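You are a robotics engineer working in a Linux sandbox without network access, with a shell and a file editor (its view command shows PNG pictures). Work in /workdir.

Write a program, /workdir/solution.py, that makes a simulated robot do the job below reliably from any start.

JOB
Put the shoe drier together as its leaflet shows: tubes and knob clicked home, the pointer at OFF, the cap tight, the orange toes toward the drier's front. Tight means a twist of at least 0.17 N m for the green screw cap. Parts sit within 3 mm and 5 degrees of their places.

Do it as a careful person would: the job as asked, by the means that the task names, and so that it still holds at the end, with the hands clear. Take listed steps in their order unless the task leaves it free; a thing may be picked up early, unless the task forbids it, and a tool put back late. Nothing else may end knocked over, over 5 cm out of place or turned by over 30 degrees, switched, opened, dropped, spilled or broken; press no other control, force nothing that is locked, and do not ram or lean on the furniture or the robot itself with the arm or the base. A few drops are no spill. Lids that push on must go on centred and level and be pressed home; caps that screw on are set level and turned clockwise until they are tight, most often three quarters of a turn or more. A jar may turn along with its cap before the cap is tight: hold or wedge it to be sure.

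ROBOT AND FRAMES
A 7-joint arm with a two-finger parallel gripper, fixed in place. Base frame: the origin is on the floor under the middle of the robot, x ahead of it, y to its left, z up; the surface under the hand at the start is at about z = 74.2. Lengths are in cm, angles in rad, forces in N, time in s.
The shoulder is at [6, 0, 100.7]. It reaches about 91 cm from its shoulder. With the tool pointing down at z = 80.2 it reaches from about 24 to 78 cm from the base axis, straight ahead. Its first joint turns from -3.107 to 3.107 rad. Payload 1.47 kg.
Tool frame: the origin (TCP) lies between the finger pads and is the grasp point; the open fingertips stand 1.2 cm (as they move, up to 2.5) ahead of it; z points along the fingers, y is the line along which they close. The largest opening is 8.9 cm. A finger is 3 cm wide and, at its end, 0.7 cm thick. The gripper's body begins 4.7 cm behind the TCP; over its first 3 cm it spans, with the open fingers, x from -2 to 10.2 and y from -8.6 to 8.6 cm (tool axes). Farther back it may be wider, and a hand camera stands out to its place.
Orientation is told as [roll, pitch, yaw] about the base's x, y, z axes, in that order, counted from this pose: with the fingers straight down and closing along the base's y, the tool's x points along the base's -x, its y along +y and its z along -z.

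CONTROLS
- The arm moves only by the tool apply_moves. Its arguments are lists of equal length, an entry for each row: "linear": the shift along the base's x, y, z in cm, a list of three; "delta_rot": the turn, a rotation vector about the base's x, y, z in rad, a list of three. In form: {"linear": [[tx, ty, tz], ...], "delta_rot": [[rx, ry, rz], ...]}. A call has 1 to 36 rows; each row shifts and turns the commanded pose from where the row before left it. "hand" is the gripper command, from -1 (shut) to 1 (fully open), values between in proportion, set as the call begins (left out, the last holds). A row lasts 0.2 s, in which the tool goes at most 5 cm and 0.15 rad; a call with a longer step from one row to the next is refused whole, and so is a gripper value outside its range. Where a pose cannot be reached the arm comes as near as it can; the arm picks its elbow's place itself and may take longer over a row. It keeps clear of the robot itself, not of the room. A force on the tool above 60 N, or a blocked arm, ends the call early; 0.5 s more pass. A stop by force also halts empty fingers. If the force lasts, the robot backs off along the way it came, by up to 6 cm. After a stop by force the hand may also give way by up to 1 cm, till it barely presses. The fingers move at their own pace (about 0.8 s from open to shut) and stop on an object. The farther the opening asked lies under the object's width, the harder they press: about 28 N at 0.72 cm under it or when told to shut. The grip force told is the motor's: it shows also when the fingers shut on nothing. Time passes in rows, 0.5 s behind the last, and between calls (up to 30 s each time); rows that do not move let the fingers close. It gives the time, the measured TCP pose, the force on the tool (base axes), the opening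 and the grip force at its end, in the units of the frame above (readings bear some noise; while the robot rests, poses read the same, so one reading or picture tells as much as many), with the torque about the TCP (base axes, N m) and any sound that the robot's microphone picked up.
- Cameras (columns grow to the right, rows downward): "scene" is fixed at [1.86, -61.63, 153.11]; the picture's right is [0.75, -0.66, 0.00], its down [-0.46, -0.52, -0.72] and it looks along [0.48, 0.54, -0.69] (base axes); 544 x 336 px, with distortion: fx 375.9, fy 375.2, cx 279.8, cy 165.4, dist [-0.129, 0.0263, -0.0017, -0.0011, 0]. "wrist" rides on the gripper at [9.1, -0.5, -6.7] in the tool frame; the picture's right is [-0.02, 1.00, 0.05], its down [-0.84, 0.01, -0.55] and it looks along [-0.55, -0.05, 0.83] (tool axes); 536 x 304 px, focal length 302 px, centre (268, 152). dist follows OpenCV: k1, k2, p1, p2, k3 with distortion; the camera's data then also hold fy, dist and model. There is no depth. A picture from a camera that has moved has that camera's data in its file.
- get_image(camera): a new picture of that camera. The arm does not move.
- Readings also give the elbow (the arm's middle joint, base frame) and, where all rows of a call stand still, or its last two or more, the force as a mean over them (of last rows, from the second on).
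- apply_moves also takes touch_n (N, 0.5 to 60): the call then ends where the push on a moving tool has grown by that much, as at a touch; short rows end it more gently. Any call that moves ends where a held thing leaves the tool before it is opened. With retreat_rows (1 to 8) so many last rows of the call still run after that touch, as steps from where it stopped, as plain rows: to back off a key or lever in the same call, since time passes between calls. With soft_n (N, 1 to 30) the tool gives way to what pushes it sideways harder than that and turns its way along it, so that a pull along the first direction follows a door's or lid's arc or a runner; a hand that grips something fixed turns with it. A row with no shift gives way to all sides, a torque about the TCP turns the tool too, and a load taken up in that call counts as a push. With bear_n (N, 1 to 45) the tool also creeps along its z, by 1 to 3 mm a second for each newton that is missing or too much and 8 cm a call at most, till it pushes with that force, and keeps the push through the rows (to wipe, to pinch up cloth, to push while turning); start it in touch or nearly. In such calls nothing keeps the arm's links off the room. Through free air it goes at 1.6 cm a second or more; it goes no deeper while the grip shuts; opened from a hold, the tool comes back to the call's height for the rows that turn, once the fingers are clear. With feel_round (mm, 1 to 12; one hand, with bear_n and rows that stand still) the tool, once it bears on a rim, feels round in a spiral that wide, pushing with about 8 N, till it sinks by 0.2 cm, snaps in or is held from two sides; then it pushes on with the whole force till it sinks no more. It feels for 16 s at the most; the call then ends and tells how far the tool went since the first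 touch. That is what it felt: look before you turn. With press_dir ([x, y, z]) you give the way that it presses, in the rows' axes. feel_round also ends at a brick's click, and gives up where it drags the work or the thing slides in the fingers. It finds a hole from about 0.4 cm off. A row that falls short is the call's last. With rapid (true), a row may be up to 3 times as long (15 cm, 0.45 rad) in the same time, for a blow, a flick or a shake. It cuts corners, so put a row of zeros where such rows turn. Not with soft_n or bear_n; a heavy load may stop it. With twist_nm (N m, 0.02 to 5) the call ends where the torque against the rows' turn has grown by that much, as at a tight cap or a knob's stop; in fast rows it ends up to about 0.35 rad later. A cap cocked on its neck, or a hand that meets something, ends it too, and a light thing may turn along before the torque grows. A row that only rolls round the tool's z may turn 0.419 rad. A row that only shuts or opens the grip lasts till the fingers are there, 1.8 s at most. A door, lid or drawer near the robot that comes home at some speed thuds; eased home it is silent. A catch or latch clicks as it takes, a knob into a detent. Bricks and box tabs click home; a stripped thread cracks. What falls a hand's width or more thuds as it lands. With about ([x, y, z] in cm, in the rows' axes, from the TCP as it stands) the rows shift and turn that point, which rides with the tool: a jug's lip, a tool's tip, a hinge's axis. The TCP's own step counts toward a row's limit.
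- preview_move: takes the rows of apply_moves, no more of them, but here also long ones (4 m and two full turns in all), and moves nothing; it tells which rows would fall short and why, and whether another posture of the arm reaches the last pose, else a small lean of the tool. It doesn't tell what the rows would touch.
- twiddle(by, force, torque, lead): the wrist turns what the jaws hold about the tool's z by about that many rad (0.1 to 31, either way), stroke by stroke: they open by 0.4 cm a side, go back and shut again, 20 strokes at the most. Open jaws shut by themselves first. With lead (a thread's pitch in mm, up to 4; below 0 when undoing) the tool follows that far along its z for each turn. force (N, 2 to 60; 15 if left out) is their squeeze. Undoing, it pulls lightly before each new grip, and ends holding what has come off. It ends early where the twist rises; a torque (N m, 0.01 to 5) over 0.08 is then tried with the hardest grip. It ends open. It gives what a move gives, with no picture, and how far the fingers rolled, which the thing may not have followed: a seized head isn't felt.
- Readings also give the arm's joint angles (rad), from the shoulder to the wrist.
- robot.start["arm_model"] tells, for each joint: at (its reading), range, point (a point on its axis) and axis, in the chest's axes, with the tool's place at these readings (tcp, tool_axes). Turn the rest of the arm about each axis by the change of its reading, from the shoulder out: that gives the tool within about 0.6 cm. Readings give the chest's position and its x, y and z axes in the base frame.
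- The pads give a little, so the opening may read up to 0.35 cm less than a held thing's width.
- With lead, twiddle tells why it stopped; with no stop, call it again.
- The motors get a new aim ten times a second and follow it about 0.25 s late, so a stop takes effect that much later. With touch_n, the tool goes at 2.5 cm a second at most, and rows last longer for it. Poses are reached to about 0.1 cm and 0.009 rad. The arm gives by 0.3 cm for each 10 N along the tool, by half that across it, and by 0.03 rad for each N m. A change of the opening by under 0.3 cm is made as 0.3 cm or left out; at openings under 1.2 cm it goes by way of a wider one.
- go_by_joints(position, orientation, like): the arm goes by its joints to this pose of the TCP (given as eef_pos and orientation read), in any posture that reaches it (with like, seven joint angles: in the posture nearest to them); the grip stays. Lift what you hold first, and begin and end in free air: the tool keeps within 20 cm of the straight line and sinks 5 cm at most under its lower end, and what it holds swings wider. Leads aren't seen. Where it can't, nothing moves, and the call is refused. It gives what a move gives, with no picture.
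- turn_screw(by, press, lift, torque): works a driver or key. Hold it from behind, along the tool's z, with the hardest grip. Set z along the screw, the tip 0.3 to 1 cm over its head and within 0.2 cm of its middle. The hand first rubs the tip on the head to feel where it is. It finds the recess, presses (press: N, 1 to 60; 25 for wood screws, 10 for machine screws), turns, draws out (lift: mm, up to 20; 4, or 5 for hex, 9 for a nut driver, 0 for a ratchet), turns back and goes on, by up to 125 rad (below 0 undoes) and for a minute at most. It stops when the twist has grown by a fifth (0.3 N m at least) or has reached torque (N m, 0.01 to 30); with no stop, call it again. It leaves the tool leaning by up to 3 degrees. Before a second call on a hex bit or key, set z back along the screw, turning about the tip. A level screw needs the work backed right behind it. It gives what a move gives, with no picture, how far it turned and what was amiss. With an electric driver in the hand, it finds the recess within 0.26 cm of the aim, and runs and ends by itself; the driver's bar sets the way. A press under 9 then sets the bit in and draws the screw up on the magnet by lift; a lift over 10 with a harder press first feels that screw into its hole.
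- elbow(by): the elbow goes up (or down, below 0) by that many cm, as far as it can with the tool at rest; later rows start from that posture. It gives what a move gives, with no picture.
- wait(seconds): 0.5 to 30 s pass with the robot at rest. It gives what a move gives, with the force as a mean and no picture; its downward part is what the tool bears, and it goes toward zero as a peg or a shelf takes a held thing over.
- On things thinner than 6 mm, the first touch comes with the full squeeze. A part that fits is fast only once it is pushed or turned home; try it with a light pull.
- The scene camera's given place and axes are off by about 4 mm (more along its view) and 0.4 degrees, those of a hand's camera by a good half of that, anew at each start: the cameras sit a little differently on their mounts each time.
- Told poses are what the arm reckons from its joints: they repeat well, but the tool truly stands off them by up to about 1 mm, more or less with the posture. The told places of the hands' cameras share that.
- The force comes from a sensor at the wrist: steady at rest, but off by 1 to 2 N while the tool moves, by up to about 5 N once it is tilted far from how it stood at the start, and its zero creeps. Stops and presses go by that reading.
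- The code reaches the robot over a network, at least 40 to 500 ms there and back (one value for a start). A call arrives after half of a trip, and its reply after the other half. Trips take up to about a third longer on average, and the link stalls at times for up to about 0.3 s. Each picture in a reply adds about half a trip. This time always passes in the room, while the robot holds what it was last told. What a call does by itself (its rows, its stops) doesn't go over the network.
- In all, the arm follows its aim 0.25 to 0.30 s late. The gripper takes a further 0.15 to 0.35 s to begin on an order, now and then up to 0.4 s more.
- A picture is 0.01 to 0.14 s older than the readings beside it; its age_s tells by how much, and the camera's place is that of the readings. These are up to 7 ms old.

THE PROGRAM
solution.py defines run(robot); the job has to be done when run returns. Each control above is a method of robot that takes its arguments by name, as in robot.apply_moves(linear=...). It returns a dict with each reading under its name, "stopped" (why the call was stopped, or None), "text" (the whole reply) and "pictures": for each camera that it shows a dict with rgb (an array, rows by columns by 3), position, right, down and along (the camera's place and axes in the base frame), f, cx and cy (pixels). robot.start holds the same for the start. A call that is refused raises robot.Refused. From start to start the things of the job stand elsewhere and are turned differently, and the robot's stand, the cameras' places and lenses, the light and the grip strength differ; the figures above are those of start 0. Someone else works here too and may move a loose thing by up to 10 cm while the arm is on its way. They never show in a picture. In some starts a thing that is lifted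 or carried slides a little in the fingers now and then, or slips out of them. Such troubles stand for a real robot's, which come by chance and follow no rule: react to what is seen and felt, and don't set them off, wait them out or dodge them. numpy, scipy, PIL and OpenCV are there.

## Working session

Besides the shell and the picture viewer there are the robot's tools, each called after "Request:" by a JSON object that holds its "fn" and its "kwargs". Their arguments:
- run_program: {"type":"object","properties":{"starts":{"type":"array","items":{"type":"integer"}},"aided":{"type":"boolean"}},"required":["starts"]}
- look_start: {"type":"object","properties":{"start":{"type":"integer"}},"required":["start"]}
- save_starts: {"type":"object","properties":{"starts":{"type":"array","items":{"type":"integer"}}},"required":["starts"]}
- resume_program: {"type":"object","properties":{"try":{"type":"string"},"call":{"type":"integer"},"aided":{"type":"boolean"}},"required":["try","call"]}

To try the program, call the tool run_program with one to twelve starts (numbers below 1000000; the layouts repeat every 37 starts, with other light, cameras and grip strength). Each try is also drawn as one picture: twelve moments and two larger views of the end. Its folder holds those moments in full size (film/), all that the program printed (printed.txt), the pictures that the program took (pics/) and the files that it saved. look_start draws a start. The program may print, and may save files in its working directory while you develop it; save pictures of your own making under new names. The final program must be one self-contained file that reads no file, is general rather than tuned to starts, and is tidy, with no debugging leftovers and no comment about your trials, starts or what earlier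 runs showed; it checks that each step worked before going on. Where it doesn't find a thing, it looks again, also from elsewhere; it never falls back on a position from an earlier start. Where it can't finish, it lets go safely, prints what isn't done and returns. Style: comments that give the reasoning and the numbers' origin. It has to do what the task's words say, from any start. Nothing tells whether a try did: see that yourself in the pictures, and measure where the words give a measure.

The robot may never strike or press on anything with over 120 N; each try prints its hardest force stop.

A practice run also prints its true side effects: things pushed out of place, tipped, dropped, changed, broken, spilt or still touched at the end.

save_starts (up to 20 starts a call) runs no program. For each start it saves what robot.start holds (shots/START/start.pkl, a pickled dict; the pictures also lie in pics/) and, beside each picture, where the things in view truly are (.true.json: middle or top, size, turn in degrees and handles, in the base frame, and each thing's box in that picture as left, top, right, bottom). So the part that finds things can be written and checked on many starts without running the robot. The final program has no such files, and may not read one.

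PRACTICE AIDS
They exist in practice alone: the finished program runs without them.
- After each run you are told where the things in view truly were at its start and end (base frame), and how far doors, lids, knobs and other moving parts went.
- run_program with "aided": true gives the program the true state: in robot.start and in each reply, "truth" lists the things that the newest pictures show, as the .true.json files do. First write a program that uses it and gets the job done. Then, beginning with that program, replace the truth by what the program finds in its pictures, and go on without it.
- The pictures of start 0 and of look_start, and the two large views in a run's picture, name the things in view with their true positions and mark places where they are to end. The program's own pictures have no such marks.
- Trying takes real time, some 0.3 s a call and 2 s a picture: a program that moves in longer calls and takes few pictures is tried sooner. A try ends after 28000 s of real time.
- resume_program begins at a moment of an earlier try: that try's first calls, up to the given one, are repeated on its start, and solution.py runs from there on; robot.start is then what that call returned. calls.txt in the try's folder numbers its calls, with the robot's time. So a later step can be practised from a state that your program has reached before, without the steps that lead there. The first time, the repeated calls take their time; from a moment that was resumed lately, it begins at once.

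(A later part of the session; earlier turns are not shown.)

```bash
cd /workdir && cat src/50_finding.py src/60_arm.py
```

```text
# ---------------------------------------------------------------------------------------------
# Finding the parts, and what else stands on the table
# ---------------------------------------------------------------------------------------------

Sighting = namedtuple("Sighting", "score kind pose")
TALLEST = 30.0  # cm; the leaflet stands 27 high and a detergent bottle 28


def balance(views, base, scale):
    """Takes the blank strip along the middle of the base's top as white."""
    strip = base(scale * np.array([(x, y, 0) for x in range(-10, 11) for y in (0.3, 1.2)]))
    whites = [np.median(sample(view.rgb, view.project(strip)[None])[0], axis=0)
              for view in views if view.shows(view.project(strip)).mean() > 0.8]
    views[0].lens.gain = np.median([white.mean() / white for white in whites], axis=0).astype(np.float32)
    for view in views:
        view.correct()


def part_matcher(kind, covers=(), count=120):
    """Matches a part's silhouette: by its colour from afar, then by any sharp edge."""
    masks = {}

    def match(view, pose, _, reach):
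        if view not in masks:
            distance = norm(pose(kind.middle) - view.camera.t)
            masks[view] = view.without([(solid, at) for solid, at in covers
                                        if norm(at(solid.middle) - view.camera.t) < distance])
        points, directions = kind.outline(view, pose, count)
        if reach > 2:
            return match_edges(view, pose, points, directions, masks[view], view.colour(kind.colour), reach, -1, 0.1)
        return match_edges(view, pose, points, directions, masks[view], view.rgb, reach, 1, 7)

    return match


def stencil(kind, pose, view):
    """The silhouette and a 4 px band round it, as two small masks, with the place of their corner."""
    pixels = view.project(pose(kind.vertices)).clip(-200, 800)
    corner = np.floor(pixels.min(0)) - 6
    inside = np.zeros((np.ptp(pixels, axis=0)[::-1] + 14).astype(int), np.uint8)
    kind.paint(inside, pixels - corner)
    band = cv2.dilate(inside, cv2.getStructuringElement(cv2.MORPH_ELLIPSE, (9, 9))) - inside
    return inside.astype(np.float32), band.astype(np.float32), corner


def colour_match(kind, pose, views, shifts=np.zeros((1, 3))):
    """For each shift of the pose: how much more of the part's colour lies inside its silhouette than
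    round it, as a mean over the views."""
    total, weight = np.zeros(len(shifts)), np.full(len(shifts), 1e-6)
    middle = pose(kind.middle)
    for view in views:
        inside, band, corner = stencil(kind, pose, view)
        moves = view.project(middle + shifts) - view.project(middle)
        low = np.floor(moves.min(0))
        size = (inside.shape[::-1] + moves.max(0) - low + 2).astype(int)
        crop = np.c_[np.eye(2), -(corner + low)]
        clear = cv2.warpAffine(view.clear, crop, tuple(size)).astype(np.float32)
        colour = cv2.warpAffine(view.colour(kind.colour), crop, tuple(size)) * clear
        (filled, seen), (spilt, seen_round) = (
            [sample(cv2.matchTemplate(image, mask / mask.sum(), cv2.TM_CCORR), (moves - low)[None])[0]
             for image in (colour, clear)] for mask in (inside, band))
        total += seen ** 2 * (filled / np.maximum(seen, 0.05) - spilt / np.maximum(seen_round, 0.05))
        weight += seen ** 2
    return total / np.maximum(weight, 0.6 * min(2, len(views)))


def best_views(views, point, most=5):
    """The views that show a point and its surroundings, the most direct ones first."""
    around = point + 1.5 * np.array([(1, 0, 0), (-1, 0, 0), (0, 1, 0), (0, -1, 0), (0, 0, 1)])
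    showing = [view for view in views if view.shows(view.project(around)).sum() >= 4]
    return sorted(showing, key=lambda view: norm(view.camera.local(point)[:2] * [1, 1.5]))[:most]


def settle(kind, pose, views, freedom, covers=(), reaches=(6, 4, 3, 2, 1.5)):
    """Fits a part to the views; the score (0 to 1) counts its colour and its edges alike."""
    frame = Pose(np.eye(3), pose(kind.middle))
    fit = fit_pose(pose, views, part_matcher(kind, covers), reaches, freedom, frame)
    return Sighting((colour_match(kind, fit.pose, views)[0] + fit.support) / 2, kind, fit.pose)


def colour_plan(views, colour, grid, z):
    """The mean of a colour over the views, at the height z, and the number of views that show each cell."""
    total, count = np.zeros(grid.x.shape, np.float32), np.zeros(grid.x.shape, np.float32)
    for view in views:
        pixels = grid.pixels(view, z)
        seen = view.shows(pixels)
        total += seen * sample(view.colour(colour), pixels)
        count += seen
    return total / np.maximum(count, min(2, len(views))), count


def colour_spots(views, colour, grid, levels, most):
    """Places where the views agree on a part-sized patch of a colour, the clearest first."""
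    spots = []
    for z in levels:
        plan = colour_plan(views, colour, grid, z)[0] ** 2
        patch = cv2.GaussianBlur(plan, (0, 0), 0.7 / grid.cell) - cv2.GaussianBlur(plan, (0, 0), 2.5 / grid.cell)
        peaks = (patch == ndimage.maximum_filter(patch, int(4 / grid.cell))) & (patch > 0.1)
        spots += [(patch[row, column], grid.point(row, column, z)) for row, column in np.argwhere(peaks)]
    chosen = []
    for _, spot in sorted(spots, key=lambda s: -s[0]):
        if len(chosen) < most and all(norm((spot - other)[:2]) > 2 for other in chosen):
            chosen.append(spot)
    return chosen


def examine(kind, spot, views, floors, fallen=False, covers=()):
    """The best pose for a part near a spot: upright on one of the floors or, if `fallen`, any way up."""
    views = best_views(views, spot)
    if len(views) < 2:  # a single view cannot tell a part from its picture on the leaflet
        return Sighting(0.0, kind, None)
    spread = max(2.0, 0.4 * kind.height) if fallen else 2.0
    steps = np.linspace(-spread, spread, 2 * int(spread / 0.3) + 1)
    shifts = np.array(list(itertools.product(steps, steps, np.array(floors) - floors[0])))
    guesses = []
    for rest in kind.rests() if fallen else kind.rests()[:1]:
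        on_end = abs(rest.R[2, 2]) > 0.99
        turn = 1 if on_end and kind.round else 180 if on_end and kind.two_way else 360
        tries = []
        for yaw in np.radians(np.arange(0, turn, 10 if fallen else 20)):
            pose = Pose(rot_z(yaw), np.r_[spot[:2], floors[0]]) @ rest
            scores = colour_match(kind, pose, views, shifts)
            tries.append((scores.max(), pose.shifted(shifts[scores.argmax()])))
        tries.sort(key=lambda t: -t[0])
        # The best yaw, and the best one well apart from it: the ends of a part are easily confused.
        guesses += tries[:1] + [t for t in tries if norm(rot_vector(t[1].R @ tries[0][1].R.T)) > 1][:1]
    best = max(score for score, _ in guesses)
    freedom = (1, 1, 0.5, 0.15, 0.15, 0.3) if fallen else (1, 1, 0.05, 0, 0, 0.3)
    fits = [settle(kind, pose, views, freedom, covers) for score, pose in guesses if score > max(0.25, best - 0.12)]
    return max(fits, key=lambda s: s.score, default=Sighting(0.0, kind, None))


def pointer_turn(knob, pose, views):
    """By how much the knob is turned from this pose, going by the white line on its top; None if none shows."""
    top = knob.sections[-1, 1]
    x, y = np.meshgrid(*[np.linspace(-top, top, 81)] * 2)
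    face = pose(np.dstack([x, y, np.full_like(x, knob.height)]))
    views = [view for view in views if view.shows(view.project(face)).mean() > 0.6]
    if not views:
        return None
    light = np.mean([sample(view.grey, view.project(face), cv2.INTER_CUBIC) for view in views], axis=0)
    light = (light - np.median(light[np.hypot(x, y) < 0.8 * top])) * (np.hypot(x, y) < 0.85 * top)
    peak = np.unravel_index(np.argmax(light * (np.hypot(x, y) < 0.65 * top)), light.shape)
    if light[peak] < 20:
        return None
    labels = ndimage.label(light > 0.5 * light[peak])[0]
    line = np.c_[x[labels == labels[peak]], y[labels == labels[peak]]]
    # The line's own direction does not depend on where exactly the knob's middle is taken to be.
    along = np.linalg.svd(line - line.mean(0), full_matrices=False)[2][0]
    along *= np.sign(along @ line.mean(0))
    return math.atan2(-along[0], along[1])


def with_pointer(kind, pose, views):
    """The pose, turned so that a knob's pointer lies where it is seen."""
    turn = pointer_turn(kind, pose, views) if kind.name == "knob" else None
    return Pose(pose.R @ rot_z(turn or 0.0), pose.t)


def disc(radius_cells):
    return cv2.getStructuringElement(cv2.MORPH_ELLIPSE, (2 * round(radius_cells) + 1,) * 2)


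def cardboard_plan(views, grid, z):
    """The cells that lie on a wide sheet of cardboard: the packing inserts, with what stands in them."""
    plan = (colour_plan(views, "wood", grid, z)[0] > 0.55).astype(np.uint8)
    plan = cv2.morphologyEx(plan, cv2.MORPH_OPEN, disc(0.5 / grid.cell))
    _, labels, stats, _ = cv2.connectedComponentsWithStats(plan, connectivity=4)
    sheets = np.zeros_like(plan)
    for label in np.flatnonzero(stats[1:, cv2.CC_STAT_AREA] * grid.cell ** 2 > 100) + 1:
        sheet = cv2.morphologyEx((labels == label).astype(np.uint8), cv2.MORPH_CLOSE, disc(6 / grid.cell))
        sheets |= cv2.morphologyEx(sheet, cv2.MORPH_OPEN, disc(3 / grid.cell))
    return sheets


def strangeness(view):
    """For each pixel: -1 on wide blank ground, about 0 on what merely has the ground's colours, else +1."""
    grey = cv2.GaussianBlur(view.grey, (0, 0), 1.2)
    blank = cv2.morphologyEx(grey, cv2.MORPH_GRADIENT, disc(2)) < 0.1 * grey + 3
    coloured, pale = np.maximum(view.colour("mat"), view.colour("wood")) > 0.5, view.colour("pale") > 0.5
    # The stone top is as pale as the leaflet, but its blank patches are wider than any on the leaflet.
    ground = (cv2.dilate(cv2.erode(np.uint8(blank & coloured), disc(8)), disc(11)) & coloured
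              | cv2.dilate(cv2.erode(np.uint8(blank & pale), disc(24)), disc(30)) & pale)
    return np.select([ground > 0, coloured | pale & blank], [-1, -0.15], 1).astype(np.float32)


def skyline(views, grid, table, known):
    """For each cell, up to what height over the table something unknown may stand there.

    A view that sees the ground through a place votes for its being free, one that sees something
    strange votes against, and one that sees a known thing all but abstains. Things stand on the table,
    so the votes are added up from there, and the column ends where their sum is greatest.
    """
    heights = np.arange(0, TALLEST, 2.0)
    votes, seen = (np.zeros((len(heights), *grid.x.shape), np.float32) for _ in range(2))
    for view in views:
        vote = np.where(view.without(known), strangeness(view), np.float32(-0.15)) * view.clear
        for level, height in enumerate(heights):
            pixels = grid.pixels(view, table + height)
            votes[level] += sample(vote, pixels)
            seen[level] += view.shows(pixels)
    total = ndimage.uniform_filter(votes + 0.02 * (seen == 0), (1, 3, 3)).cumsum(0)  # unseen counts as taken
    # Between the robot and the mat's edge the views show only the robot's own stand.
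    mat = cv2.erode(np.uint8(colour_plan(views, "mat", grid, table)[0] > 0.6), disc(2))
    if mat.any():
        cv2.fillConvexPoly(mat, cv2.convexHull(cv2.findNonZero(mat)), 1)
    taken = (total.max(0) > 0.2) & ((mat > 0) | (np.hypot(grid.x - SHOULDER[0], grid.y) > 38))
    return ndimage.grey_opening(np.where(taken, heights[total.argmax(0)] + 1, 0), size=(3, 3))


# ---------------------------------------------------------------------------------------------
# Driving the arm
# ---------------------------------------------------------------------------------------------

GIVE_ALONG, GIVE_ACROSS = 0.03, 0.015  # cm for each N on the tool


class Slipped(Trouble):
    """The held part has left the fingers."""


class Arm:
    """The robot's controls in terms of poses. `aim` is the commanded pose, `tool` the measured one."""

    def __init__(self, robot):
        self.robot, self.lens, self.sounds, self.zero = robot, Lens(), [], np.zeros(4)
        self.take(robot.start)
        self.aim = self.tool
        picture = robot.get_image(camera="wrist")["pictures"]["wrist"]
        self.eye = View(picture, self.lens, self.tool, self.opening)  # kept for the camera's geometry
        self.mount = self.tool.inverse() @ self.eye.told

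    def take(self, reading):
        self.tool, self.joints = tool_pose(reading), np.array(reading["joint angles"])
        self.opening, self.stopped = reading["gripper_width"], reading.get("stopped")
        self.load = np.r_[reading.get("mean force", reading["wrist_force"]), reading["torque"][2]]
        for heard in re.findall(r"^heard: (.*)", reading.get("text", ""), re.MULTILINE):
            self.sounds += re.findall(r"\w+", heard)
        if self.stopped and "left the tool" in self.stopped:
            self.aim = self.tool
            raise Slipped("the part slipped out of the fingers")

    def tare(self):
        """The sensor's zero creeps, so it is taken anew whenever the hand rests in free air."""
        self.zero = self.load

    @property
    def force(self):
        return (self.load - self.zero)[:3]

    @property
    def twist(self):
        """The torque against a clockwise turn about the vertical."""
        return (self.load - self.zero)[3]

    def look(self):
        picture = self.robot.get_image(camera="wrist")["pictures"]["wrist"]
        self.tool = camera_pose(picture) @ self.mount.inverse()  # the arm may have settled since the last reading
        return View(picture, self.lens, self.tool, self.opening)

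    def would_see(self, tool, point):
        pixel = self.eye.project(self.eye.tool(tool.local(point)))
        return (pixel > 25).all() and (pixel < np.array(self.eye.grey.shape[::-1]) - 25).all()

    def move(self, goal, step=3.0, turn=0.14, pivot=None, still=0, **options):
        """Goes straight to the goal, turning about `pivot`. Gives the reason if it was stopped."""
        start = self.aim
        pivot = start.t if pivot is None else pivot
        rotation = rot_vector(goal.R @ start.R.T)
        shift = goal.t - start.turned(rotation, pivot).t
        count = math.ceil(max(1, norm(shift) / step, norm(rotation) / turn))
        poses = [start.turned(rotation * part, pivot).shifted(shift * part) for part in np.linspace(0, 1, count + 1)]
        rest = [[0.0, 0.0, 0.0]] * still
        for first in range(0, count, 36 - still):
            leg = poses[first:first + 37 - still]
            self.take(self.robot.apply_moves(linear=np.diff([pose.t for pose in leg], axis=0).tolist() + rest,
                                             delta_rot=[(rotation / count).tolist()] * (len(leg) - 1) + rest,
                                             **options))
            self.aim = leg[-1]
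            if self.stopped:
                # After a touch the robot's aim stays on the line of the move; otherwise it is the measured pose.
                part = (self.tool.t - start.t) @ unit(shift) / max(norm(shift), 1e-9)
                on_line = start.turned(rotation * part, pivot).shifted(shift * part)
                self.aim = on_line if "on the row's line" in self.stopped else self.tool
                break
        return self.stopped

    def glide(self, goal, **options):
        """A straight move that is to meet nothing."""
        if self.move(goal, **options):
            raise Trouble(self.stopped)

    def touch(self, goal, force, step):
        """Goes toward the goal until something pushes back with this force, and tells whether it did."""
        stopped = self.move(goal, step=step, touch_n=force)
        if stopped and "as was asked" not in stopped:
            raise Trouble(stopped)
        return bool(stopped)

    def trimmed(self, goal):
        """The aim that brings the measured pose to the goal, if the arm stays off its aim as it is now."""
        return goal @ self.tool.inverse() @ self.aim

    def lean(self, force):
        """One small step toward pushing down with this force, giving way to whatever pushes sideways."""
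        down = np.clip(GIVE_ALONG * (force - self.force[2]), -0.25, 0.25)
        self.glide(self.aim.shifted(np.r_[0.8 * GIVE_ACROSS * self.force[:2], -down]), still=2)

    def swing(self, goal, joints):
        """Goes by the joints, which keeps the elbow high; straight if the robot finds no such way."""
        orientation = Rotation.from_matrix(goal.R @ TOOL_DOWN).as_euler("xyz")
        try:
            self.take(self.robot.go_by_joints(position=goal.t.tolist(), orientation=orientation.tolist(),
                                              like=joints.tolist()))
        except self.robot.Refused:
            for between in np.linspace(self.joints, joints, 2 + int(np.abs(joints - self.joints).max() / 0.6))[1:-1]:
                self.glide(forward(between)[0])
            self.glide(goal)
        self.aim = self.tool if self.stopped else goal
        if self.stopped:
            raise Trouble(self.stopped)

    def open(self, width):
        self.move(self.aim, still=1, hand=float(np.clip(2 * width / FULL_OPENING - 1, -1, 1)))

    def shut(self):
        self.open(0.0)
```

```bash
cd /workdir && cat src/70_bench.py src/80_grasps.py
```

```text
# ---------------------------------------------------------------------------------------------
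# What is known about the table, and moving about over it
# ---------------------------------------------------------------------------------------------

Part = namedtuple("Part", "kind pose")
FINE, COARSE = Grid((-30, -100), (105, 100), 0.5), Grid((-30, -100), (105, 100), 1.0)
SURE, LIKELY = 0.75, 0.62  # scores: true parts reach 0.7 to 0.95, look-alikes stay under 0.6
ROOMY = 2.0                # cm; more clearance than this is not asked for
CLUTTER_BERTH = 1.5        # cm; the skyline can be this much too slim
LINK_RADIUS = 6.0


class Bench:
    """The base, the parts and the things in the way."""

    def __init__(self, base, scale):
        self.base, self.scale = base, scale
        self.table = base.t[2] - BASE_HEIGHT * scale
        self.insert_top = self.table + INSERT_TOP * scale
        self.body = Solid(BASE_SECTIONS, scale)
        self.kinds = {name: Kind(name, scale) for name in SECTIONS}
        # What shows of a part on an insert: knob and cap lie on its top, the others stand in pockets.
        self.packed = {name: Kind(name, scale, 0 if name in ("knob", "cap") else INSERT_TOP - POCKET_FLOOR)
                       for name in SECTIONS}
        self.loose = []   # Parts, in the room's frame
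        self.fitted = []  # Parts, in the base's frame: the light base may shift with them
        self.inserts = self.mat = np.zeros(FINE.x.shape, np.uint8)
        self.clutter = np.zeros((0, 3))

    def parts(self, but=None):
        """All the parts, in the room's frame."""
        return ([part for part in self.loose if part is not but]
                + [Part(part.kind, self.base @ part.pose) for part in self.fitted if part is not but])

    def seat(self, step, height):
        """The pose, in the base's frame, of the step's part with its foot at this height."""
        return Pose(np.eye(3), self.scale * np.r_[step.place, height])

    def floor(self, point):
        """The height of what lies under a point."""
        if (np.abs(self.base.local(point)[:2]) < np.array(BASE_HALF) * self.scale).all():
            return self.base.t[2]
        return self.insert_top if FINE.value(self.inserts, point) else self.table

    def refit_base(self, views, covers=(), reaches=(6, 4, 2, 1.5)):
        fit = fit_pose(self.base, views, base_matcher(self.scale, self.parts() + list(covers)), reaches,
                       (0.5, 0.5, 0, 0, 0, 0.03))
        if fit.support < 0.6 or fit.count < 25:
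            return False
        self.base = fit.pose
        return True

    def refit_loose(self, part, view):
        """A loose part's pose from a close look, or None if it is no longer there."""
        kind, known = part
        packed = known.tilt < 0.01 and known.t[2] < self.floor(known.t) - 0.5
        shown = Kind(kind.name, self.scale, (self.floor(known.t) - known.t[2]) / self.scale) if packed else kind
        score, _, pose = settle(shown, known, [view], (0.3, 0.3, 0, 0, 0, 0 if kind.round and known.tilt < 0.3 else 0.05),
                                self.parts(but=part), (8, 5, 3, 2, 1.5))
        note("refit", kind.name, score, pose.t - known.t)
        return with_pointer(kind, pose, [view]) if score > 0.5 and norm(pose.t - known.t) < 0.7 else None

    def sight(self, name, spot, views, fallen):
        """The best Sighting of this kind of part near a spot."""
        kind, floor = self.kinds[name], self.floor(spot)
        covers = self.parts() + ([(self.body, self.base)] if floor < self.base.t[2] else [])
        found = [examine(self.packed[name] if floor == self.insert_top else kind, spot, views, [floor], False, covers)]
        if fallen:
            found.append(examine(kind, spot, views, [floor], True, covers))
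        return max(found, key=lambda s: s.score)._replace(kind=kind)

    def sight_in_seat(self, step, height, views):
        """How well the views agree with the step's part sitting in its seat at this height."""
        sunk = step.name in ("cedar", "filter", "short tube", "long tube")
        shown = Kind(step.name, self.scale, step.mouth - height if sunk else 0.0)
        pose = self.base @ self.seat(step, height)
        others = [part for part in self.parts() if norm(part.pose.t - pose.t) > 0.5]
        views = best_views(views, pose(shown.middle)) or views
        return settle(shown, pose, views, (0.1, 0.1, 0.1, 0, 0, 0), others, (3, 2, 1.5))._replace(kind=self.kinds[step.name])

    def find_parts(self, views, steps, upset):
        """Finds the parts for these steps. Kinds in `upset`, and those not plainly upright, may have fallen."""
        self.inserts = cardboard_plan(views, FINE, self.insert_top)
        self.loose, names = [], [step.name for step in steps]
        sightings = [self.sight_in_seat(step, step.stop, views) for step in steps[:1] if step.name in upset]
        for name in sorted(set(names)):
            for fallen in [True] if name in upset else [False, True]:
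                heights = self.table + self.scale * np.array([1.0, 2.8, 5.6, 7.2] if fallen else [2.8, 5.6])
                found = [self.sight(name, spot, views, fallen)
                         for spot in colour_spots(views, COLOUR[name], FINE, heights, 24)]
                if sum(s.score > SURE for s in apart(found, self.parts(), names)) >= names.count(name):
                    break
            sightings += found
        self.loose = [Part(kind, with_pointer(kind, pose, views))
                      for _, kind, pose in apart(sightings, self.parts(), names)]

    def map_clutter(self, views):
        tops = skyline(views, COARSE, self.table, self.parts() + [(self.body, self.base)])
        tops[np.hypot(COARSE.x - SHOULDER[0], COARSE.y) > 102] = 0  # beyond the hand's farthest corner
        heights = np.arange(1, TALLEST, 2.0)
        solid = heights[:, None, None] <= tops
        shell = solid & ~ndimage.binary_erosion(solid, border_value=1) & (np.indices(solid.shape).sum(0) % 2 == 0)
        level, row, column = np.nonzero(shell)
        self.clutter = np.c_[COARSE.x[row, column], COARSE.y[row, column], self.table + heights[level]]
        self.mat = np.uint8(colour_plan(views, "mat", FINE, self.table)[0] > 0.5)

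    def obstacles(self, but=None):
        top = self.scale * np.array([(x, y, 0) for x in range(-11, 12) for y in range(-6, 7)])
        cells = self.inserts[::3, ::3] > 0
        inserts = np.c_[FINE.x[::3, ::3][cells], FINE.y[::3, ::3][cells], np.full(cells.sum(), self.insert_top)]
        known = [self.base(np.r_[top, self.body.skin[::2]]), inserts]
        return Obstacles(np.concatenate(known + [pose(kind.skin) for kind, pose in self.parts(but)]), self.clutter)

    def free_spots(self, near, but=None):
        """A few (cost, place) on the mat with room all round them, well within reach."""
        cells = cv2.erode(self.mat, disc(2.5 / FINE.cell))[::3, ::3] > 0
        spots = np.c_[FINE.x[::3, ::3][cells], FINE.y[::3, ::3][cells], np.full(cells.sum(), self.table)]
        room = cKDTree(self.obstacles(but).points[:, :2]).query(spots[:, :2])[0]
        stretch = np.maximum(0, np.abs(norm(spots[:, :2] - SHOULDER[:2]) - 47) - 12)
        costs = 0.5 * np.maximum(0, 9 - room) + 0.3 * stretch + 0.02 * norm(spots - near)
        chosen = []
        for i in np.argsort(costs):
            if len(chosen) < 6 and room[i] > 3.5 and all(norm(spots[i] - spot) > 7 for _, spot in chosen):
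                chosen.append((costs[i], spots[i]))
        return chosen


def apart(sightings, placed, names):
    """The best sightings that overlap neither each other nor the placed parts, as many as `names` lists."""
    chosen = []
    for sighting in sorted(sightings, key=lambda s: -s.score):
        score, kind, pose = sighting
        if score < LIKELY or sum(s.kind is kind for s in chosen) >= names.count(kind.name):
            continue
        core = pose(kind.middle + 0.5 * (kind.skin - kind.middle))
        if all((box_distance(other.pose.local(core), other.kind.box) < 0).mean() < 0.15 for other in placed + chosen):
            chosen.append(sighting)
    return chosen


class Obstacles:
    """Points on everything that the arm must not touch."""

    def __init__(self, known, clutter):
        self.points = np.r_[known, clutter]
        self.berth = np.r_[np.zeros(len(known)), np.full(len(clutter), CLUTTER_BERTH)]

    def clearance(self, joints, opening, held=None):
        """The least gap (ROOMY at most) to the hand, the forearm and a Part held in the tool's frame."""
        tool, elbow, wrist = forward(joints)
        gaps = [ROOMY]
        bodies = [(tool, np.r_[finger_boxes(opening), BODY_BOXES])]
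        for pose, boxes in bodies + ([(tool @ held.pose, held.kind.box)] if held else []):
            local, pad = pose.local(self.points), ROOMY + CLUTTER_BERTH
            near = ((local > boxes[:, 0].min(0) - pad) & (local < boxes[:, 1].max(0) + pad)).all(1)
            gaps.append((box_distance(local[near], boxes) - self.berth[near]).min(initial=ROOMY))
        high = self.points[:, 2] > min(elbow[2], wrist[2]) - LINK_RADIUS - ROOMY - CLUTTER_BERTH
        to_forearm = segment_distance(self.points[high], elbow, wrist) - LINK_RADIUS - self.berth[high]
        return min(*gaps, to_forearm.min(initial=ROOMY))

    def corridor(self, poses, opening):
        """For a straight run through these poses: a cost, and the joints at the first; None if it is barred."""
        options = []
        for swing in SWINGS:
            postures = list(itertools.takewhile(lambda q: q is not None, (posture(pose, swing) for pose in poses)))
            if len(postures) == len(poses) and np.ptp(postures, axis=0).max() < 1:
                gap = min(self.clearance(joints, opening) for joints in postures)
                if gap > 0.1:
                    options.append((2 * abs(swing) + 2 * max(0.0, 1.2 - gap), postures[0]))
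                break
        return options[0] if options else None

    def route(self, start, goal, opening, held):
        """The lowest clear way between two (pose, joints): straight on, or up, across and down."""
        ends = [(pose.t, self.clearance(joints, opening, held)) for pose, joints in (start, goal)]
        level = max(start[0].t[2], goal[0].t[2])
        best = (-math.inf, None)
        for z in [0.0, *np.arange(level, 128, 4)]:
            hoisted = [within_reach(pose.raised(z - pose.t[2])) for pose, _ in (start, goal) if pose.t[2] < z - 1]
            if None in hoisted:
                continue
            stops, spare = [start, *hoisted, goal], 0.0
            for (_, a), (_, b) in zip(stops, stops[1:]):
                # Roughly every 2 cm of the hand's way: lever arms of the joints, in cm.
                count = 3 + int(np.abs(b - a) @ [60, 50, 50, 40, 25, 25, 12] / 2.5)
                for joints in np.linspace(a, b, count)[1:]:
                    if spare > best[0]:
                        place = forward(joints)[0].t
                        wanted = min(ROOMY, *(gap + 0.2 * norm((place - end)[:2]) for end, gap in ends)) - 0.2
                        spare = min(spare, self.clearance(joints, opening, held) - wanted)
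            if spare > best[0]:
                best = (spare, stops[1:])
            if spare >= 0:
                break
        if best[0] < -ROOMY - 0.5:
            raise Trouble("there is no clear way for the hand")
        return best[1]


# ---------------------------------------------------------------------------------------------
# Choosing grasps
# ---------------------------------------------------------------------------------------------

# Ways to hold each part, the best first: the axis along which the fingers close, the y and z of the
# point that lies between the pads, and how far the fingertips reach past that point.
GRIPS = {
    "cedar": [("any", 0, 3.1, 0.6), ("any", 0, 2.2, 1.0)],
    "filter": [("x", 0, 5.4, 0.8), ("y", 0, 5.4, 0.8), ("y", 0, 3.2, 1.2)],
    "knob": [("any", 0, 1.05, 0.6)],
    "cap": [("any", 0, 1.8, 0.8)],
    "short tube": [("y", 0, 5.8, 1.4), ("x", 0, 5.8, 1.4)],
    "long tube": [("y", 0, 10.8, 1.4), ("x", 0, 10.8, 1.4)],
    "blue nozzle": [("y", 0, 5.2, 1.6), ("x", 0, 5.2, 1.6)],
    "orange nozzle": [("x", -1.0, 5.8, 1.6), ("y", 0, 1.3, 0.8)],
}
# Under this height on the part the fingers would meet the base, the neck or the tube when it is home.
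LOWEST_FINGER = {"cedar": 2.45, "filter": 4.3, "knob": 0.4, "cap": 0.6, "short tube": 2.9, "long tube": 2.9,
                 "blue nozzle": 0.3, "orange nozzle": 0.3}
HOVER = 1.2  # cm between a part and its seat, at least, when the hand arrives: the part may have slid
PLAY = 2.2   # cm by which the fingers open wider than a part to take it
RELEASE = 1.0  # and to let it go; more could brush a neighbour

# `hold` is the tool's pose in the part's frame; `back` is the way along the fingers that frees them of
# the part, and `lift` the way up that frees the part of a pocket.
Grasp = namedtuple("Grasp", "cost hold lean width opening back lift")
Plan = namedtuple("Plan", "cost part grasp pick_joints goal")


def fingertips(hold, width):
    return hold(box_corners(finger_boxes(width)[[0, 4]]))


def grasps(part, scale, floor):
    """The ways to take a part as it lies on its floor, the simplest first."""
    kind, pose = part
    fallen, lift = pose.tilt > 0.3, max(3.0, floor + 1.5 - pose.t[2])
    found = []
    for rank, (axis, y, z, past) in enumerate(GRIPS[kind.name]):
        level = math.atan2(pose.R[2, 1], pose.R[2, 0]) if abs(pose.R[2, 2]) < 0.9 else 0.0
        yaws = {"y": [0, math.pi], "x": [math.pi / 2, -math.pi / 2], "any": level + np.radians(range(0, 360, 30))}
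        pads = [(0, past * scale), (0.8, 0.6), (-0.8, 0.6), (1.2, 0.3), (-1.2, 0.3)]
        for yaw, lean in itertools.product(yaws[axis], np.radians(np.arange(-180, 180, 7.5))):
            axes = rot_z(yaw) @ rot_y(lean) @ TOOL_DOWN
            slant = math.acos(min(1.0, -(pose.R @ axes)[2, 2]))
            if slant > 1.1 or abs((pose.R @ axes)[2, 1]) > 0.35:
                continue
            for order, (aside, depth) in enumerate(pads):
                tips = Pose(axes, scale * np.array([0, y, z]) + axes @ [aside, 0, depth])
                skin = tips.local(kind.skin)
                between = skin[(np.abs(skin[:, 0]) < 1.5) & (skin[:, 2] < 0.05)]
                if len(between) < 4:
                    continue
                width = 2 * np.abs(between[between[:, 2] > -3.8, 1]).max(initial=0.5)
                opening = min(FULL_OPENING, 2 * np.abs(between[:, 1]).max() + PLAY)
                hold = tips.backed(tip_ahead(width))
                low = (pose @ hold)(box_corners(np.r_[finger_boxes(width), finger_boxes(opening), BODY_BOXES]))[:, 2]
                if low.min() > floor + 0.12 and box_distance(hold.local(kind.skin), BODY_BOXES).min() > 0.3:
                    cost = 2 * rank + 1.5 * ((order + 1) // 2) + (slant if fallen else 4 * slant)
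                    found.append(Grasp(cost, hold, lean, width, opening, 1.2 - between[:, 2].min(), lift))
    return found


def choose(options, obstacles, part, goals, joints):
    """The cheapest Plan whose grasp is free at the part and at one of the goals, or None.

    goals(grasp) gives (cost, pose of the part, height from which it comes down).
    """
    best = None
    for grasp in options:
        if best and grasp.cost > best.cost:
            break
        targets = goals(grasp)
        tool = part.pose @ grasp.hold
        pick = targets and obstacles.corridor([tool.backed(grasp.back + 1), tool, tool.raised(grasp.lift)], grasp.opening)
        for extra, goal, drop in targets if pick else ():
            cost = grasp.cost + pick[0] + extra + 0.1 * abs(pick[1][6] - joints[6])
            tool = goal @ grasp.hold
            if best and cost > best.cost:
                continue
            place = obstacles.corridor([tool.raised(drop), tool, tool.backed(grasp.back)], grasp.width + RELEASE)
            if place:
                cost += place[0] + 0.1 * abs(pick[1][6] - place[1][6])
                if best is None or cost < best.cost:
                    best = Plan(cost, part, grasp, pick[1], goal)
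    return best



def fitting_goals(arm, bench, step):
    """For choose(): the ways round in which a grasp can bring the step's part to its seat."""
    kind, seat = bench.kinds[step.name], bench.base @ bench.seat(step, step.stop)
    drop = (step.mouth - step.stop) * bench.scale + HOVER
    turns = np.radians(range(0, 360, 30 if kind.round else 180) if kind.two_way else [0])
    rims = bench.base(BASE_RIMS[0][::8] * bench.scale)

    def goals(grasp):
        if (abs(grasp.lean) > (0.01 if kind.round else 0.8)
                or fingertips(grasp.hold, grasp.width)[:, 2].min() < LOWEST_FINGER[kind.name] * bench.scale):
            return []
        found = []
        for goal in (seat.turned(turn * UP, seat.t) for turn in turns):
            tool = goal.raised(drop) @ grasp.hold
            if arm.would_see(tool, goal.raised(drop).t):  # lining up needs the part's foot and the base in view
                seen = np.mean([arm.would_see(tool, point) for point in rims])
                found.append((3 * max(0.0, 0.7 - seen), goal, drop))
        return found

    return goals


def standing_goals(bench, near, but=None):
    """For choose(): free places on the mat at which a grasp can stand a part upright."""
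    places = [(cost, Pose(rot_z(yaw), spot), 2.0) for cost, spot in bench.free_spots(near, but)
              for yaw in np.radians(range(0, 360, 45))]

    def goals(grasp):
        hand = box_corners(np.r_[finger_boxes(grasp.width), finger_boxes(grasp.opening), BODY_BOXES])
        return places if abs(grasp.lean) < 1.1 and grasp.hold(hand)[:, 2].min() > 0.12 else []

    return goals


def pressing_pose(top, obstacles, tool):
    """A pose with the shut fingertips on this point, as upright and as near the tool's yaw as can be, and its joints."""
    yaw = math.atan2(-tool.R[0, 1], tool.R[1, 1])
    options = []
    for lean, turn in itertools.product((0.0, 0.15, 0.3), np.radians(range(-180, 180, 30))):
        axes = rot(-lean * rot_z(azimuth(top))[:, 1]) @ rot_z(yaw + turn) @ TOOL_DOWN
        pose = Pose(axes, top).backed(tip_ahead(0))
        way = obstacles.corridor([pose.raised(HOVER), pose], 0.0)
        if way:
            options.append((way[0] + 10 * lean + 0.3 * abs(turn), pose, way[1]))
    if not options:
        raise Trouble("there is no room to press it home")
    return min(options, key=lambda option: option[0])[1:]
```

```bash
cd /workdir && cat src/85_survey.py src/90_job.py dev.py
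```

```text
# ---------------------------------------------------------------------------------------------
# Looking round with the hand camera
# ---------------------------------------------------------------------------------------------

SURVEY_HEIGHT = 122.0  # of the camera; the fingertips then pass 6 cm over the tallest thing
SAFE_HEIGHT = 109.0    # of the TCP: clear of everything on the table
BASE_TOP = 80.0        # about; the true height is fitted
# Rings of the survey: the camera's distance from the shoulder, its outward pitch, and azimuths (degrees).
RINGS = [(72, 0.0, (-50, -30, -10, 10, 30, 50)), (56, 0.0, (56, 28, 0, -28, -56)), (43, -0.15, (-52, -18, 18, 52))]
WIDER_RINGS = [(64, 0.1, (-80, -60, -40, -20, 0, 20, 40, 60, 80)), (48, -0.1, (75, 45, 15, -15, -45, -75))]
YAWS = np.radians(np.arange(0, 360, 6))


def rise(arm):
    """Straight up to the safe height, and inward only as far as the arm's length demands."""
    while arm.aim.t[2] < SAFE_HEIGHT - 1:
        stop = within_reach(arm.aim.raised(min(12.0, SAFE_HEIGHT - arm.aim.t[2])))
        if stop is None:
            arm.glide(arm.aim.raised(4))
        else:
            arm.swing(*stop)


def views_from(arm, poses):
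    """Pictures from these high poses, or from as near to them as the arm gets."""
    rise(arm)
    views = []
    for stop in filter(None, map(within_reach, poses)):
        arm.swing(*stop)
        views.append(arm.look())
    return views


def survey(arm, heading, rings):
    """Overlapping pictures from above, over a sector round the heading."""
    pitch = math.atan2(-arm.mount.R[0, 2], arm.mount.R[2, 2])
    side = 1 if azimuth(arm.tool.t) < heading else -1
    poses = []
    for distance, outward, angles in rings:
        for angle in heading + side * np.radians(angles):
            axes = rot_z(angle + math.pi) @ rot_y(pitch + outward) @ TOOL_DOWN
            poses.append(Pose(axes, polar(distance, angle, SURVEY_HEIGHT) - axes @ arm.mount.t))
    return views_from(arm, poses)


def round_about(point, z):
    """Four upright tool poses at this height, from which the slanting camera sees a point from all sides."""
    turned = [rot_z(azimuth(point) + math.pi + turn) @ TOOL_DOWN for turn in (-2.3, -0.8, 0.8, 2.3)]
    return [Pose(axes, np.r_[point[:2], z] + 0.2 * (z - point[2]) * axes[:, 0]) for axes in turned]


def search_base(views, near, z, scales):
    """The base's rough pose and scale, and the view that shows it best; the views nearest to a point come first."""
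    spotted = []
    for view in sorted(views, key=lambda v: norm(v.camera.t - near)):
        middle = view.on_level(view.centre[None], z)[0]
        spotted.append((*spot_base(view, Grid(middle - 36, middle + 36, 0.4), z, scales, YAWS), view))
        if spotted[-1][0] > 0.45 and len(spotted) > 1:
            break
    return max(spotted, key=lambda s: s[0])[1:]


def find_base(arm):
    """Finds the base, and on it the kit's scale and the hand camera's errors. Gives a Bench and the views taken."""
    scene = View(arm.robot.get_image(camera="scene")["pictures"]["scene"], Lens())
    guess = spot_base(scene, Grid((15, -75), (85, 75), 0.5), BASE_TOP, [1.0], YAWS)[1].t
    views, freedom = [], (2, 2, 2, 0, 0, 0.1)
    for heading, rings in ((azimuth(guess), RINGS), (0.0, WIDER_RINGS)):
        views += survey(arm, heading, rings)
        pose, scale, view = search_base(views, guess, BASE_TOP, (0.94, 1.0, 1.06))
        fit = fit_pose(pose, [view], base_matcher(scale), (8, 5, 3), freedom)
        views += views_from(arm, round_about(fit.pose.t, SAFE_HEIGHT))
        showing = [v for v in views if v.shows(v.project(fit.pose(BASE_RIMS[0] * scale))).mean() > 0.6] or [view]
        for reaches in ((12, 10, 8, 6, 4, 3), (6, 4, 3, 2), (2, 1.5, 1.5)):
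            fit = fit_pose(fit.pose, showing, base_matcher(scale), reaches, freedom, calibrate=True)
            scale *= fit.growth
        if fit.support > 0.8:
            balance(views, fit.pose, scale)
            return Bench(fit.pose, scale), views
        arm.lens.error[:] = 0
        for view in views:
            view.correct()
    raise Trouble("the drier's base is not to be seen")


# ---------------------------------------------------------------------------------------------
# The job
# ---------------------------------------------------------------------------------------------

PATIENCE = 6  # so many troubles with one step, and the job is given up


class Job:
    def __init__(self, robot):
        self.arm = Arm(robot)
        self.bench = self.hand = None
        self.todo = list(STEPS)
        self.done = {}      # step: its Part among the bench's fitted ones, from the moment it is set in
        self.upset = set()  # kinds of which one may have fallen
        self.failed = []    # tool poses of this step's grasps that came to nothing

    def take_stock(self, views):
        """Finds the loose parts and the clutter; looks from more places if a part is missing."""
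        bench, steps = self.bench, [step for step in self.todo if step not in self.done]
        bench.find_parts(views, steps, self.upset)
        if len(bench.loose) < len(steps):
            views = views + survey(self.arm, azimuth(bench.base.t), WIDER_RINGS)
            bench.find_parts(views, steps, self.upset)
        bench.map_clutter(views)
        note("stock", [(k.name, p.t.round(1).tolist(), round(p.tilt, 1)) for k, p in bench.loose])

    def check_drier(self, views):
        """Finds the base again, and puts nozzles that have come off back on the list; the rest is held fast."""
        bench = self.bench
        if not bench.refit_base(views, reaches=(10, 6, 4, 2, 1.5)):
            known, bench.base = bench.base, search_base(views, bench.base.t, bench.base.t[2], [bench.scale])[0]
            if not bench.refit_base(views, reaches=(10, 6, 4, 2, 1.5)):
                bench.base = known
                raise Trouble("the drier's base is not to be seen")
        for step in [step for step in self.done if "nozzle" in step.name]:
            score = bench.sight_in_seat(step, step.home, views).score
            note("nozzle", score)
            if score < 0.45:
                self.forget(step)

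    def forget(self, step):
        """The step's part is not in its seat after all."""
        part = self.done.pop(step)
        self.bench.fitted = [other for other in self.bench.fitted if other is not part]
        self.todo = [other for other in STEPS if other in self.todo or other == step]
        self.upset.add(step.name)

    def plan(self, part, goals):
        bench = self.bench

        def penalty(grasp):
            tool = part.pose @ grasp.hold
            return 1.5 * sum(norm(tool.t - bad.t) < 1 and norm(rot_vector(tool.R @ bad.R.T)) < 0.3 for bad in self.failed)

        options = [grasp._replace(cost=grasp.cost + penalty(grasp))
                   for grasp in grasps(part, bench.scale, bench.floor(part.pose(part.kind.middle)))]
        return choose(sorted(options, key=lambda g: g.cost), bench.obstacles(but=part), part, goals, self.arm.joints)

    def fetch(self, step, insist):
        """Takes a part for the step so that it can be fitted, and gives its pose in the seat.

        One that has fallen over, stands far out or is hemmed in is first stood up on a free place.
        """
        bench, hand = self.bench, self.hand
        for _ in range(3):
            parts = sorted((part for part in bench.loose if part.kind.name == step.name), key=lambda p: p.pose.tilt)
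            if not parts:
                raise Trouble("it is not to be seen")
            goals = fitting_goals(self.arm, bench, step)
            plans = [self.plan(part, goals) for part in parts if part.pose.tilt < 0.3]
            direct = any(plans)
            for part in () if direct else parts:
                part = hand.inspect(part) if part.pose.tilt > 0.3 else part
                plans = [self.plan(part, standing_goals(bench, part.pose.t, but=part))]
                if any(plans):
                    break
            if not any(plans):
                raise Trouble("there is no way to take it")
            plan = min(filter(None, plans), key=lambda p: p.cost)
            note("PLAN", step.name, direct, plan.cost, plan.grasp.cost, np.degrees(plan.grasp.lean))
            self.failed.append(plan.part.pose @ plan.grasp.hold)
            hand.pick(plan, insist)
            if direct:
                return plan.goal
            hand.stand(plan.goal)
        raise Trouble("there is no grasp that reaches its seat")

    def install(self, step, insist):
        bench, hand = self.bench, self.hand
        if step not in self.done:
            goal = self.fetch(step, insist)
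            self.arm.sounds.clear()
            hand.insert(step, goal)
            self.done[step] = Part(bench.kinds[step.name], bench.seat(step, step.home))
            bench.fitted.append(self.done[step])
            hand.let_go()
            score = bench.sight_in_seat(step, step.stop, [hand.look_at_base()]).score
            note("seated", score)
        part = self.done[step]
        if step.name == "knob":
            hand.point_knob(part)
        if step.name in SNAPPING:
            hand.press(part)
        if step.name == "cap":
            hand.screw(part)

    def free_hand(self):
        """Leaves the hand empty and open, high over the table."""
        arm, hand = self.arm, self.hand
        if hand.held:
            self.upset.add(hand.held.kind.name)
            arm.shut()
            if arm.opening > 0.5:
                hand.set_aside()
        if hand.grasp:
            hand.let_go()
        rise(arm)
        arm.open(FULL_OPENING)

    def work(self):
        arm = self.arm
        self.bench, views = find_base(arm)
        self.hand = Hand(arm, self.bench)
        self.take_stock(views)
        troubles, stale = 0, False
        while self.todo or stale:
            try:
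                if stale:
                    self.free_hand()
                    views = survey(arm, azimuth(self.bench.base.t) + 0.12 * (troubles % 3 - 1), RINGS)
                    self.check_drier(views)
                    self.take_stock(views)
                    stale = False
                while self.todo:
                    self.install(self.todo[0], insist=troubles > 1)
                    self.todo.pop(0)
                    troubles, self.failed = 0, []
                self.free_hand()
                self.check_drier(views_from(arm, round_about(self.bench.base.t, SAFE_HEIGHT + 6)))
                stale = bool(self.todo)
            except Trouble as trouble:
                print(f"{self.todo[0].name if self.todo else 'last look'}: {trouble}")
                note("TROUBLE", trouble)
                troubles, stale = troubles + 1, True
                if troubles == PATIENCE:
                    self.free_hand()
                    return


def note(*words):
    pass


def run(robot):
    job = Job(robot)
    try:
        job.work()
    except Trouble as trouble:
        print(trouble)
    print("Not done: " + ", ".join(step.name for step in job.todo) if job.todo else "The shoe drier is put together.")


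# ======== dev hooks ========
import pickle as _pk, traceback as _tb, time as _tm
np.set_printoptions(precision=3, suppress=True, linewidth=220)
_LOG = []; _TXT = []; _ST = {}
_SKIP = ('time','eef_pos','orientation','wrist_force','torque','gripper_width','grasp_force','joint angles','elbow','chest position','chest axes',"joints allow a turn about the tool's z of",'mean force','stopped','stops so far')
def note(*w):
    _TXT.append('# ' + ' '.join('%.3f' % x if isinstance(x, (float, np.floating)) else str(x) for x in w))
class _Spy:
    def __init__(s, r): s._r = r; s.start = r.start; s.Refused = r.Refused; s.last = r.start; s.n = 0
    def __getattr__(s, name):
        def call(**kw):
            try: r = getattr(s._r, name)(**kw)
            except s._r.Refused as e:
                _TXT.append('# REFUSED %s %s %s' % (name, e, kw if name != 'apply_moves' else '')); raise
            s.n += 1
            if name == 'get_image':
                j = _ST.get('job'); b = j and j.bench
                p = dict(r['pictures'][kw['camera']]); p['rgb'] = cv2.imencode('.png', p['rgb'])[1]
                _LOG.append(dict(n=s.n, pic=p, reading={k: v for k, v in s.last.items() if k not in ('pictures', 'truth')}, truth=r.get('truth'),
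                                 held=j and j.hand and j.hand.held and (j.hand.held.kind.name, j.hand.held.pose.R, j.hand.held.pose.t), base=b and (b.base.R, b.base.t, b.scale),
                                 parts=b and [(k.name, q.R, q.t) for k, q in b.parts()], lens=j and (j.arm.lens.error.copy(), j.arm.lens.gain.copy())))
                _TXT.append('  %d look[%d]' % (s.n, len(_LOG) - 1))
            elif 'eef_pos' in r:
                s.last = r
                ex = [l for l in r['text'].split('\n') if l.split(':')[0] not in _SKIP and not l.startswith('stopped')]
                _TXT.append('  %d %s %s t=%s p=%s o=%s F=%s mF=%s T=%s w=%s j7=%s ez=%s %s %s' % (s.n, name[:5], {k: v for k, v in kw.items() if np.ndim(v) == 0}, r['time'], r['eef_pos'], r['orientation'], r['wrist_force'], r.get('mean force'), r['torque'], r['gripper_width'], r['joint angles'][6], r['elbow'][2], (r['stopped'] or '')[:110], ex or ''))
            return r
        return call
_run = run; _init = Job.__init__
def _i(self, robot):
    _init(self, robot); _ST['job'] = self
Job.__init__ = _i
def run(robot):
    t0 = _tm.process_time()
    try: _run(_Spy(robot))
    except Exception: print(_tb.format_exc()[-700:]); _TXT.append(_tb.format_exc())
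    note('cpu', _tm.process_time() - t0)
    open('trace.txt', 'w').write('\n'.join(_TXT) + '\n'); _pk.dump(_LOG, open('log.pkl', 'wb'))
```

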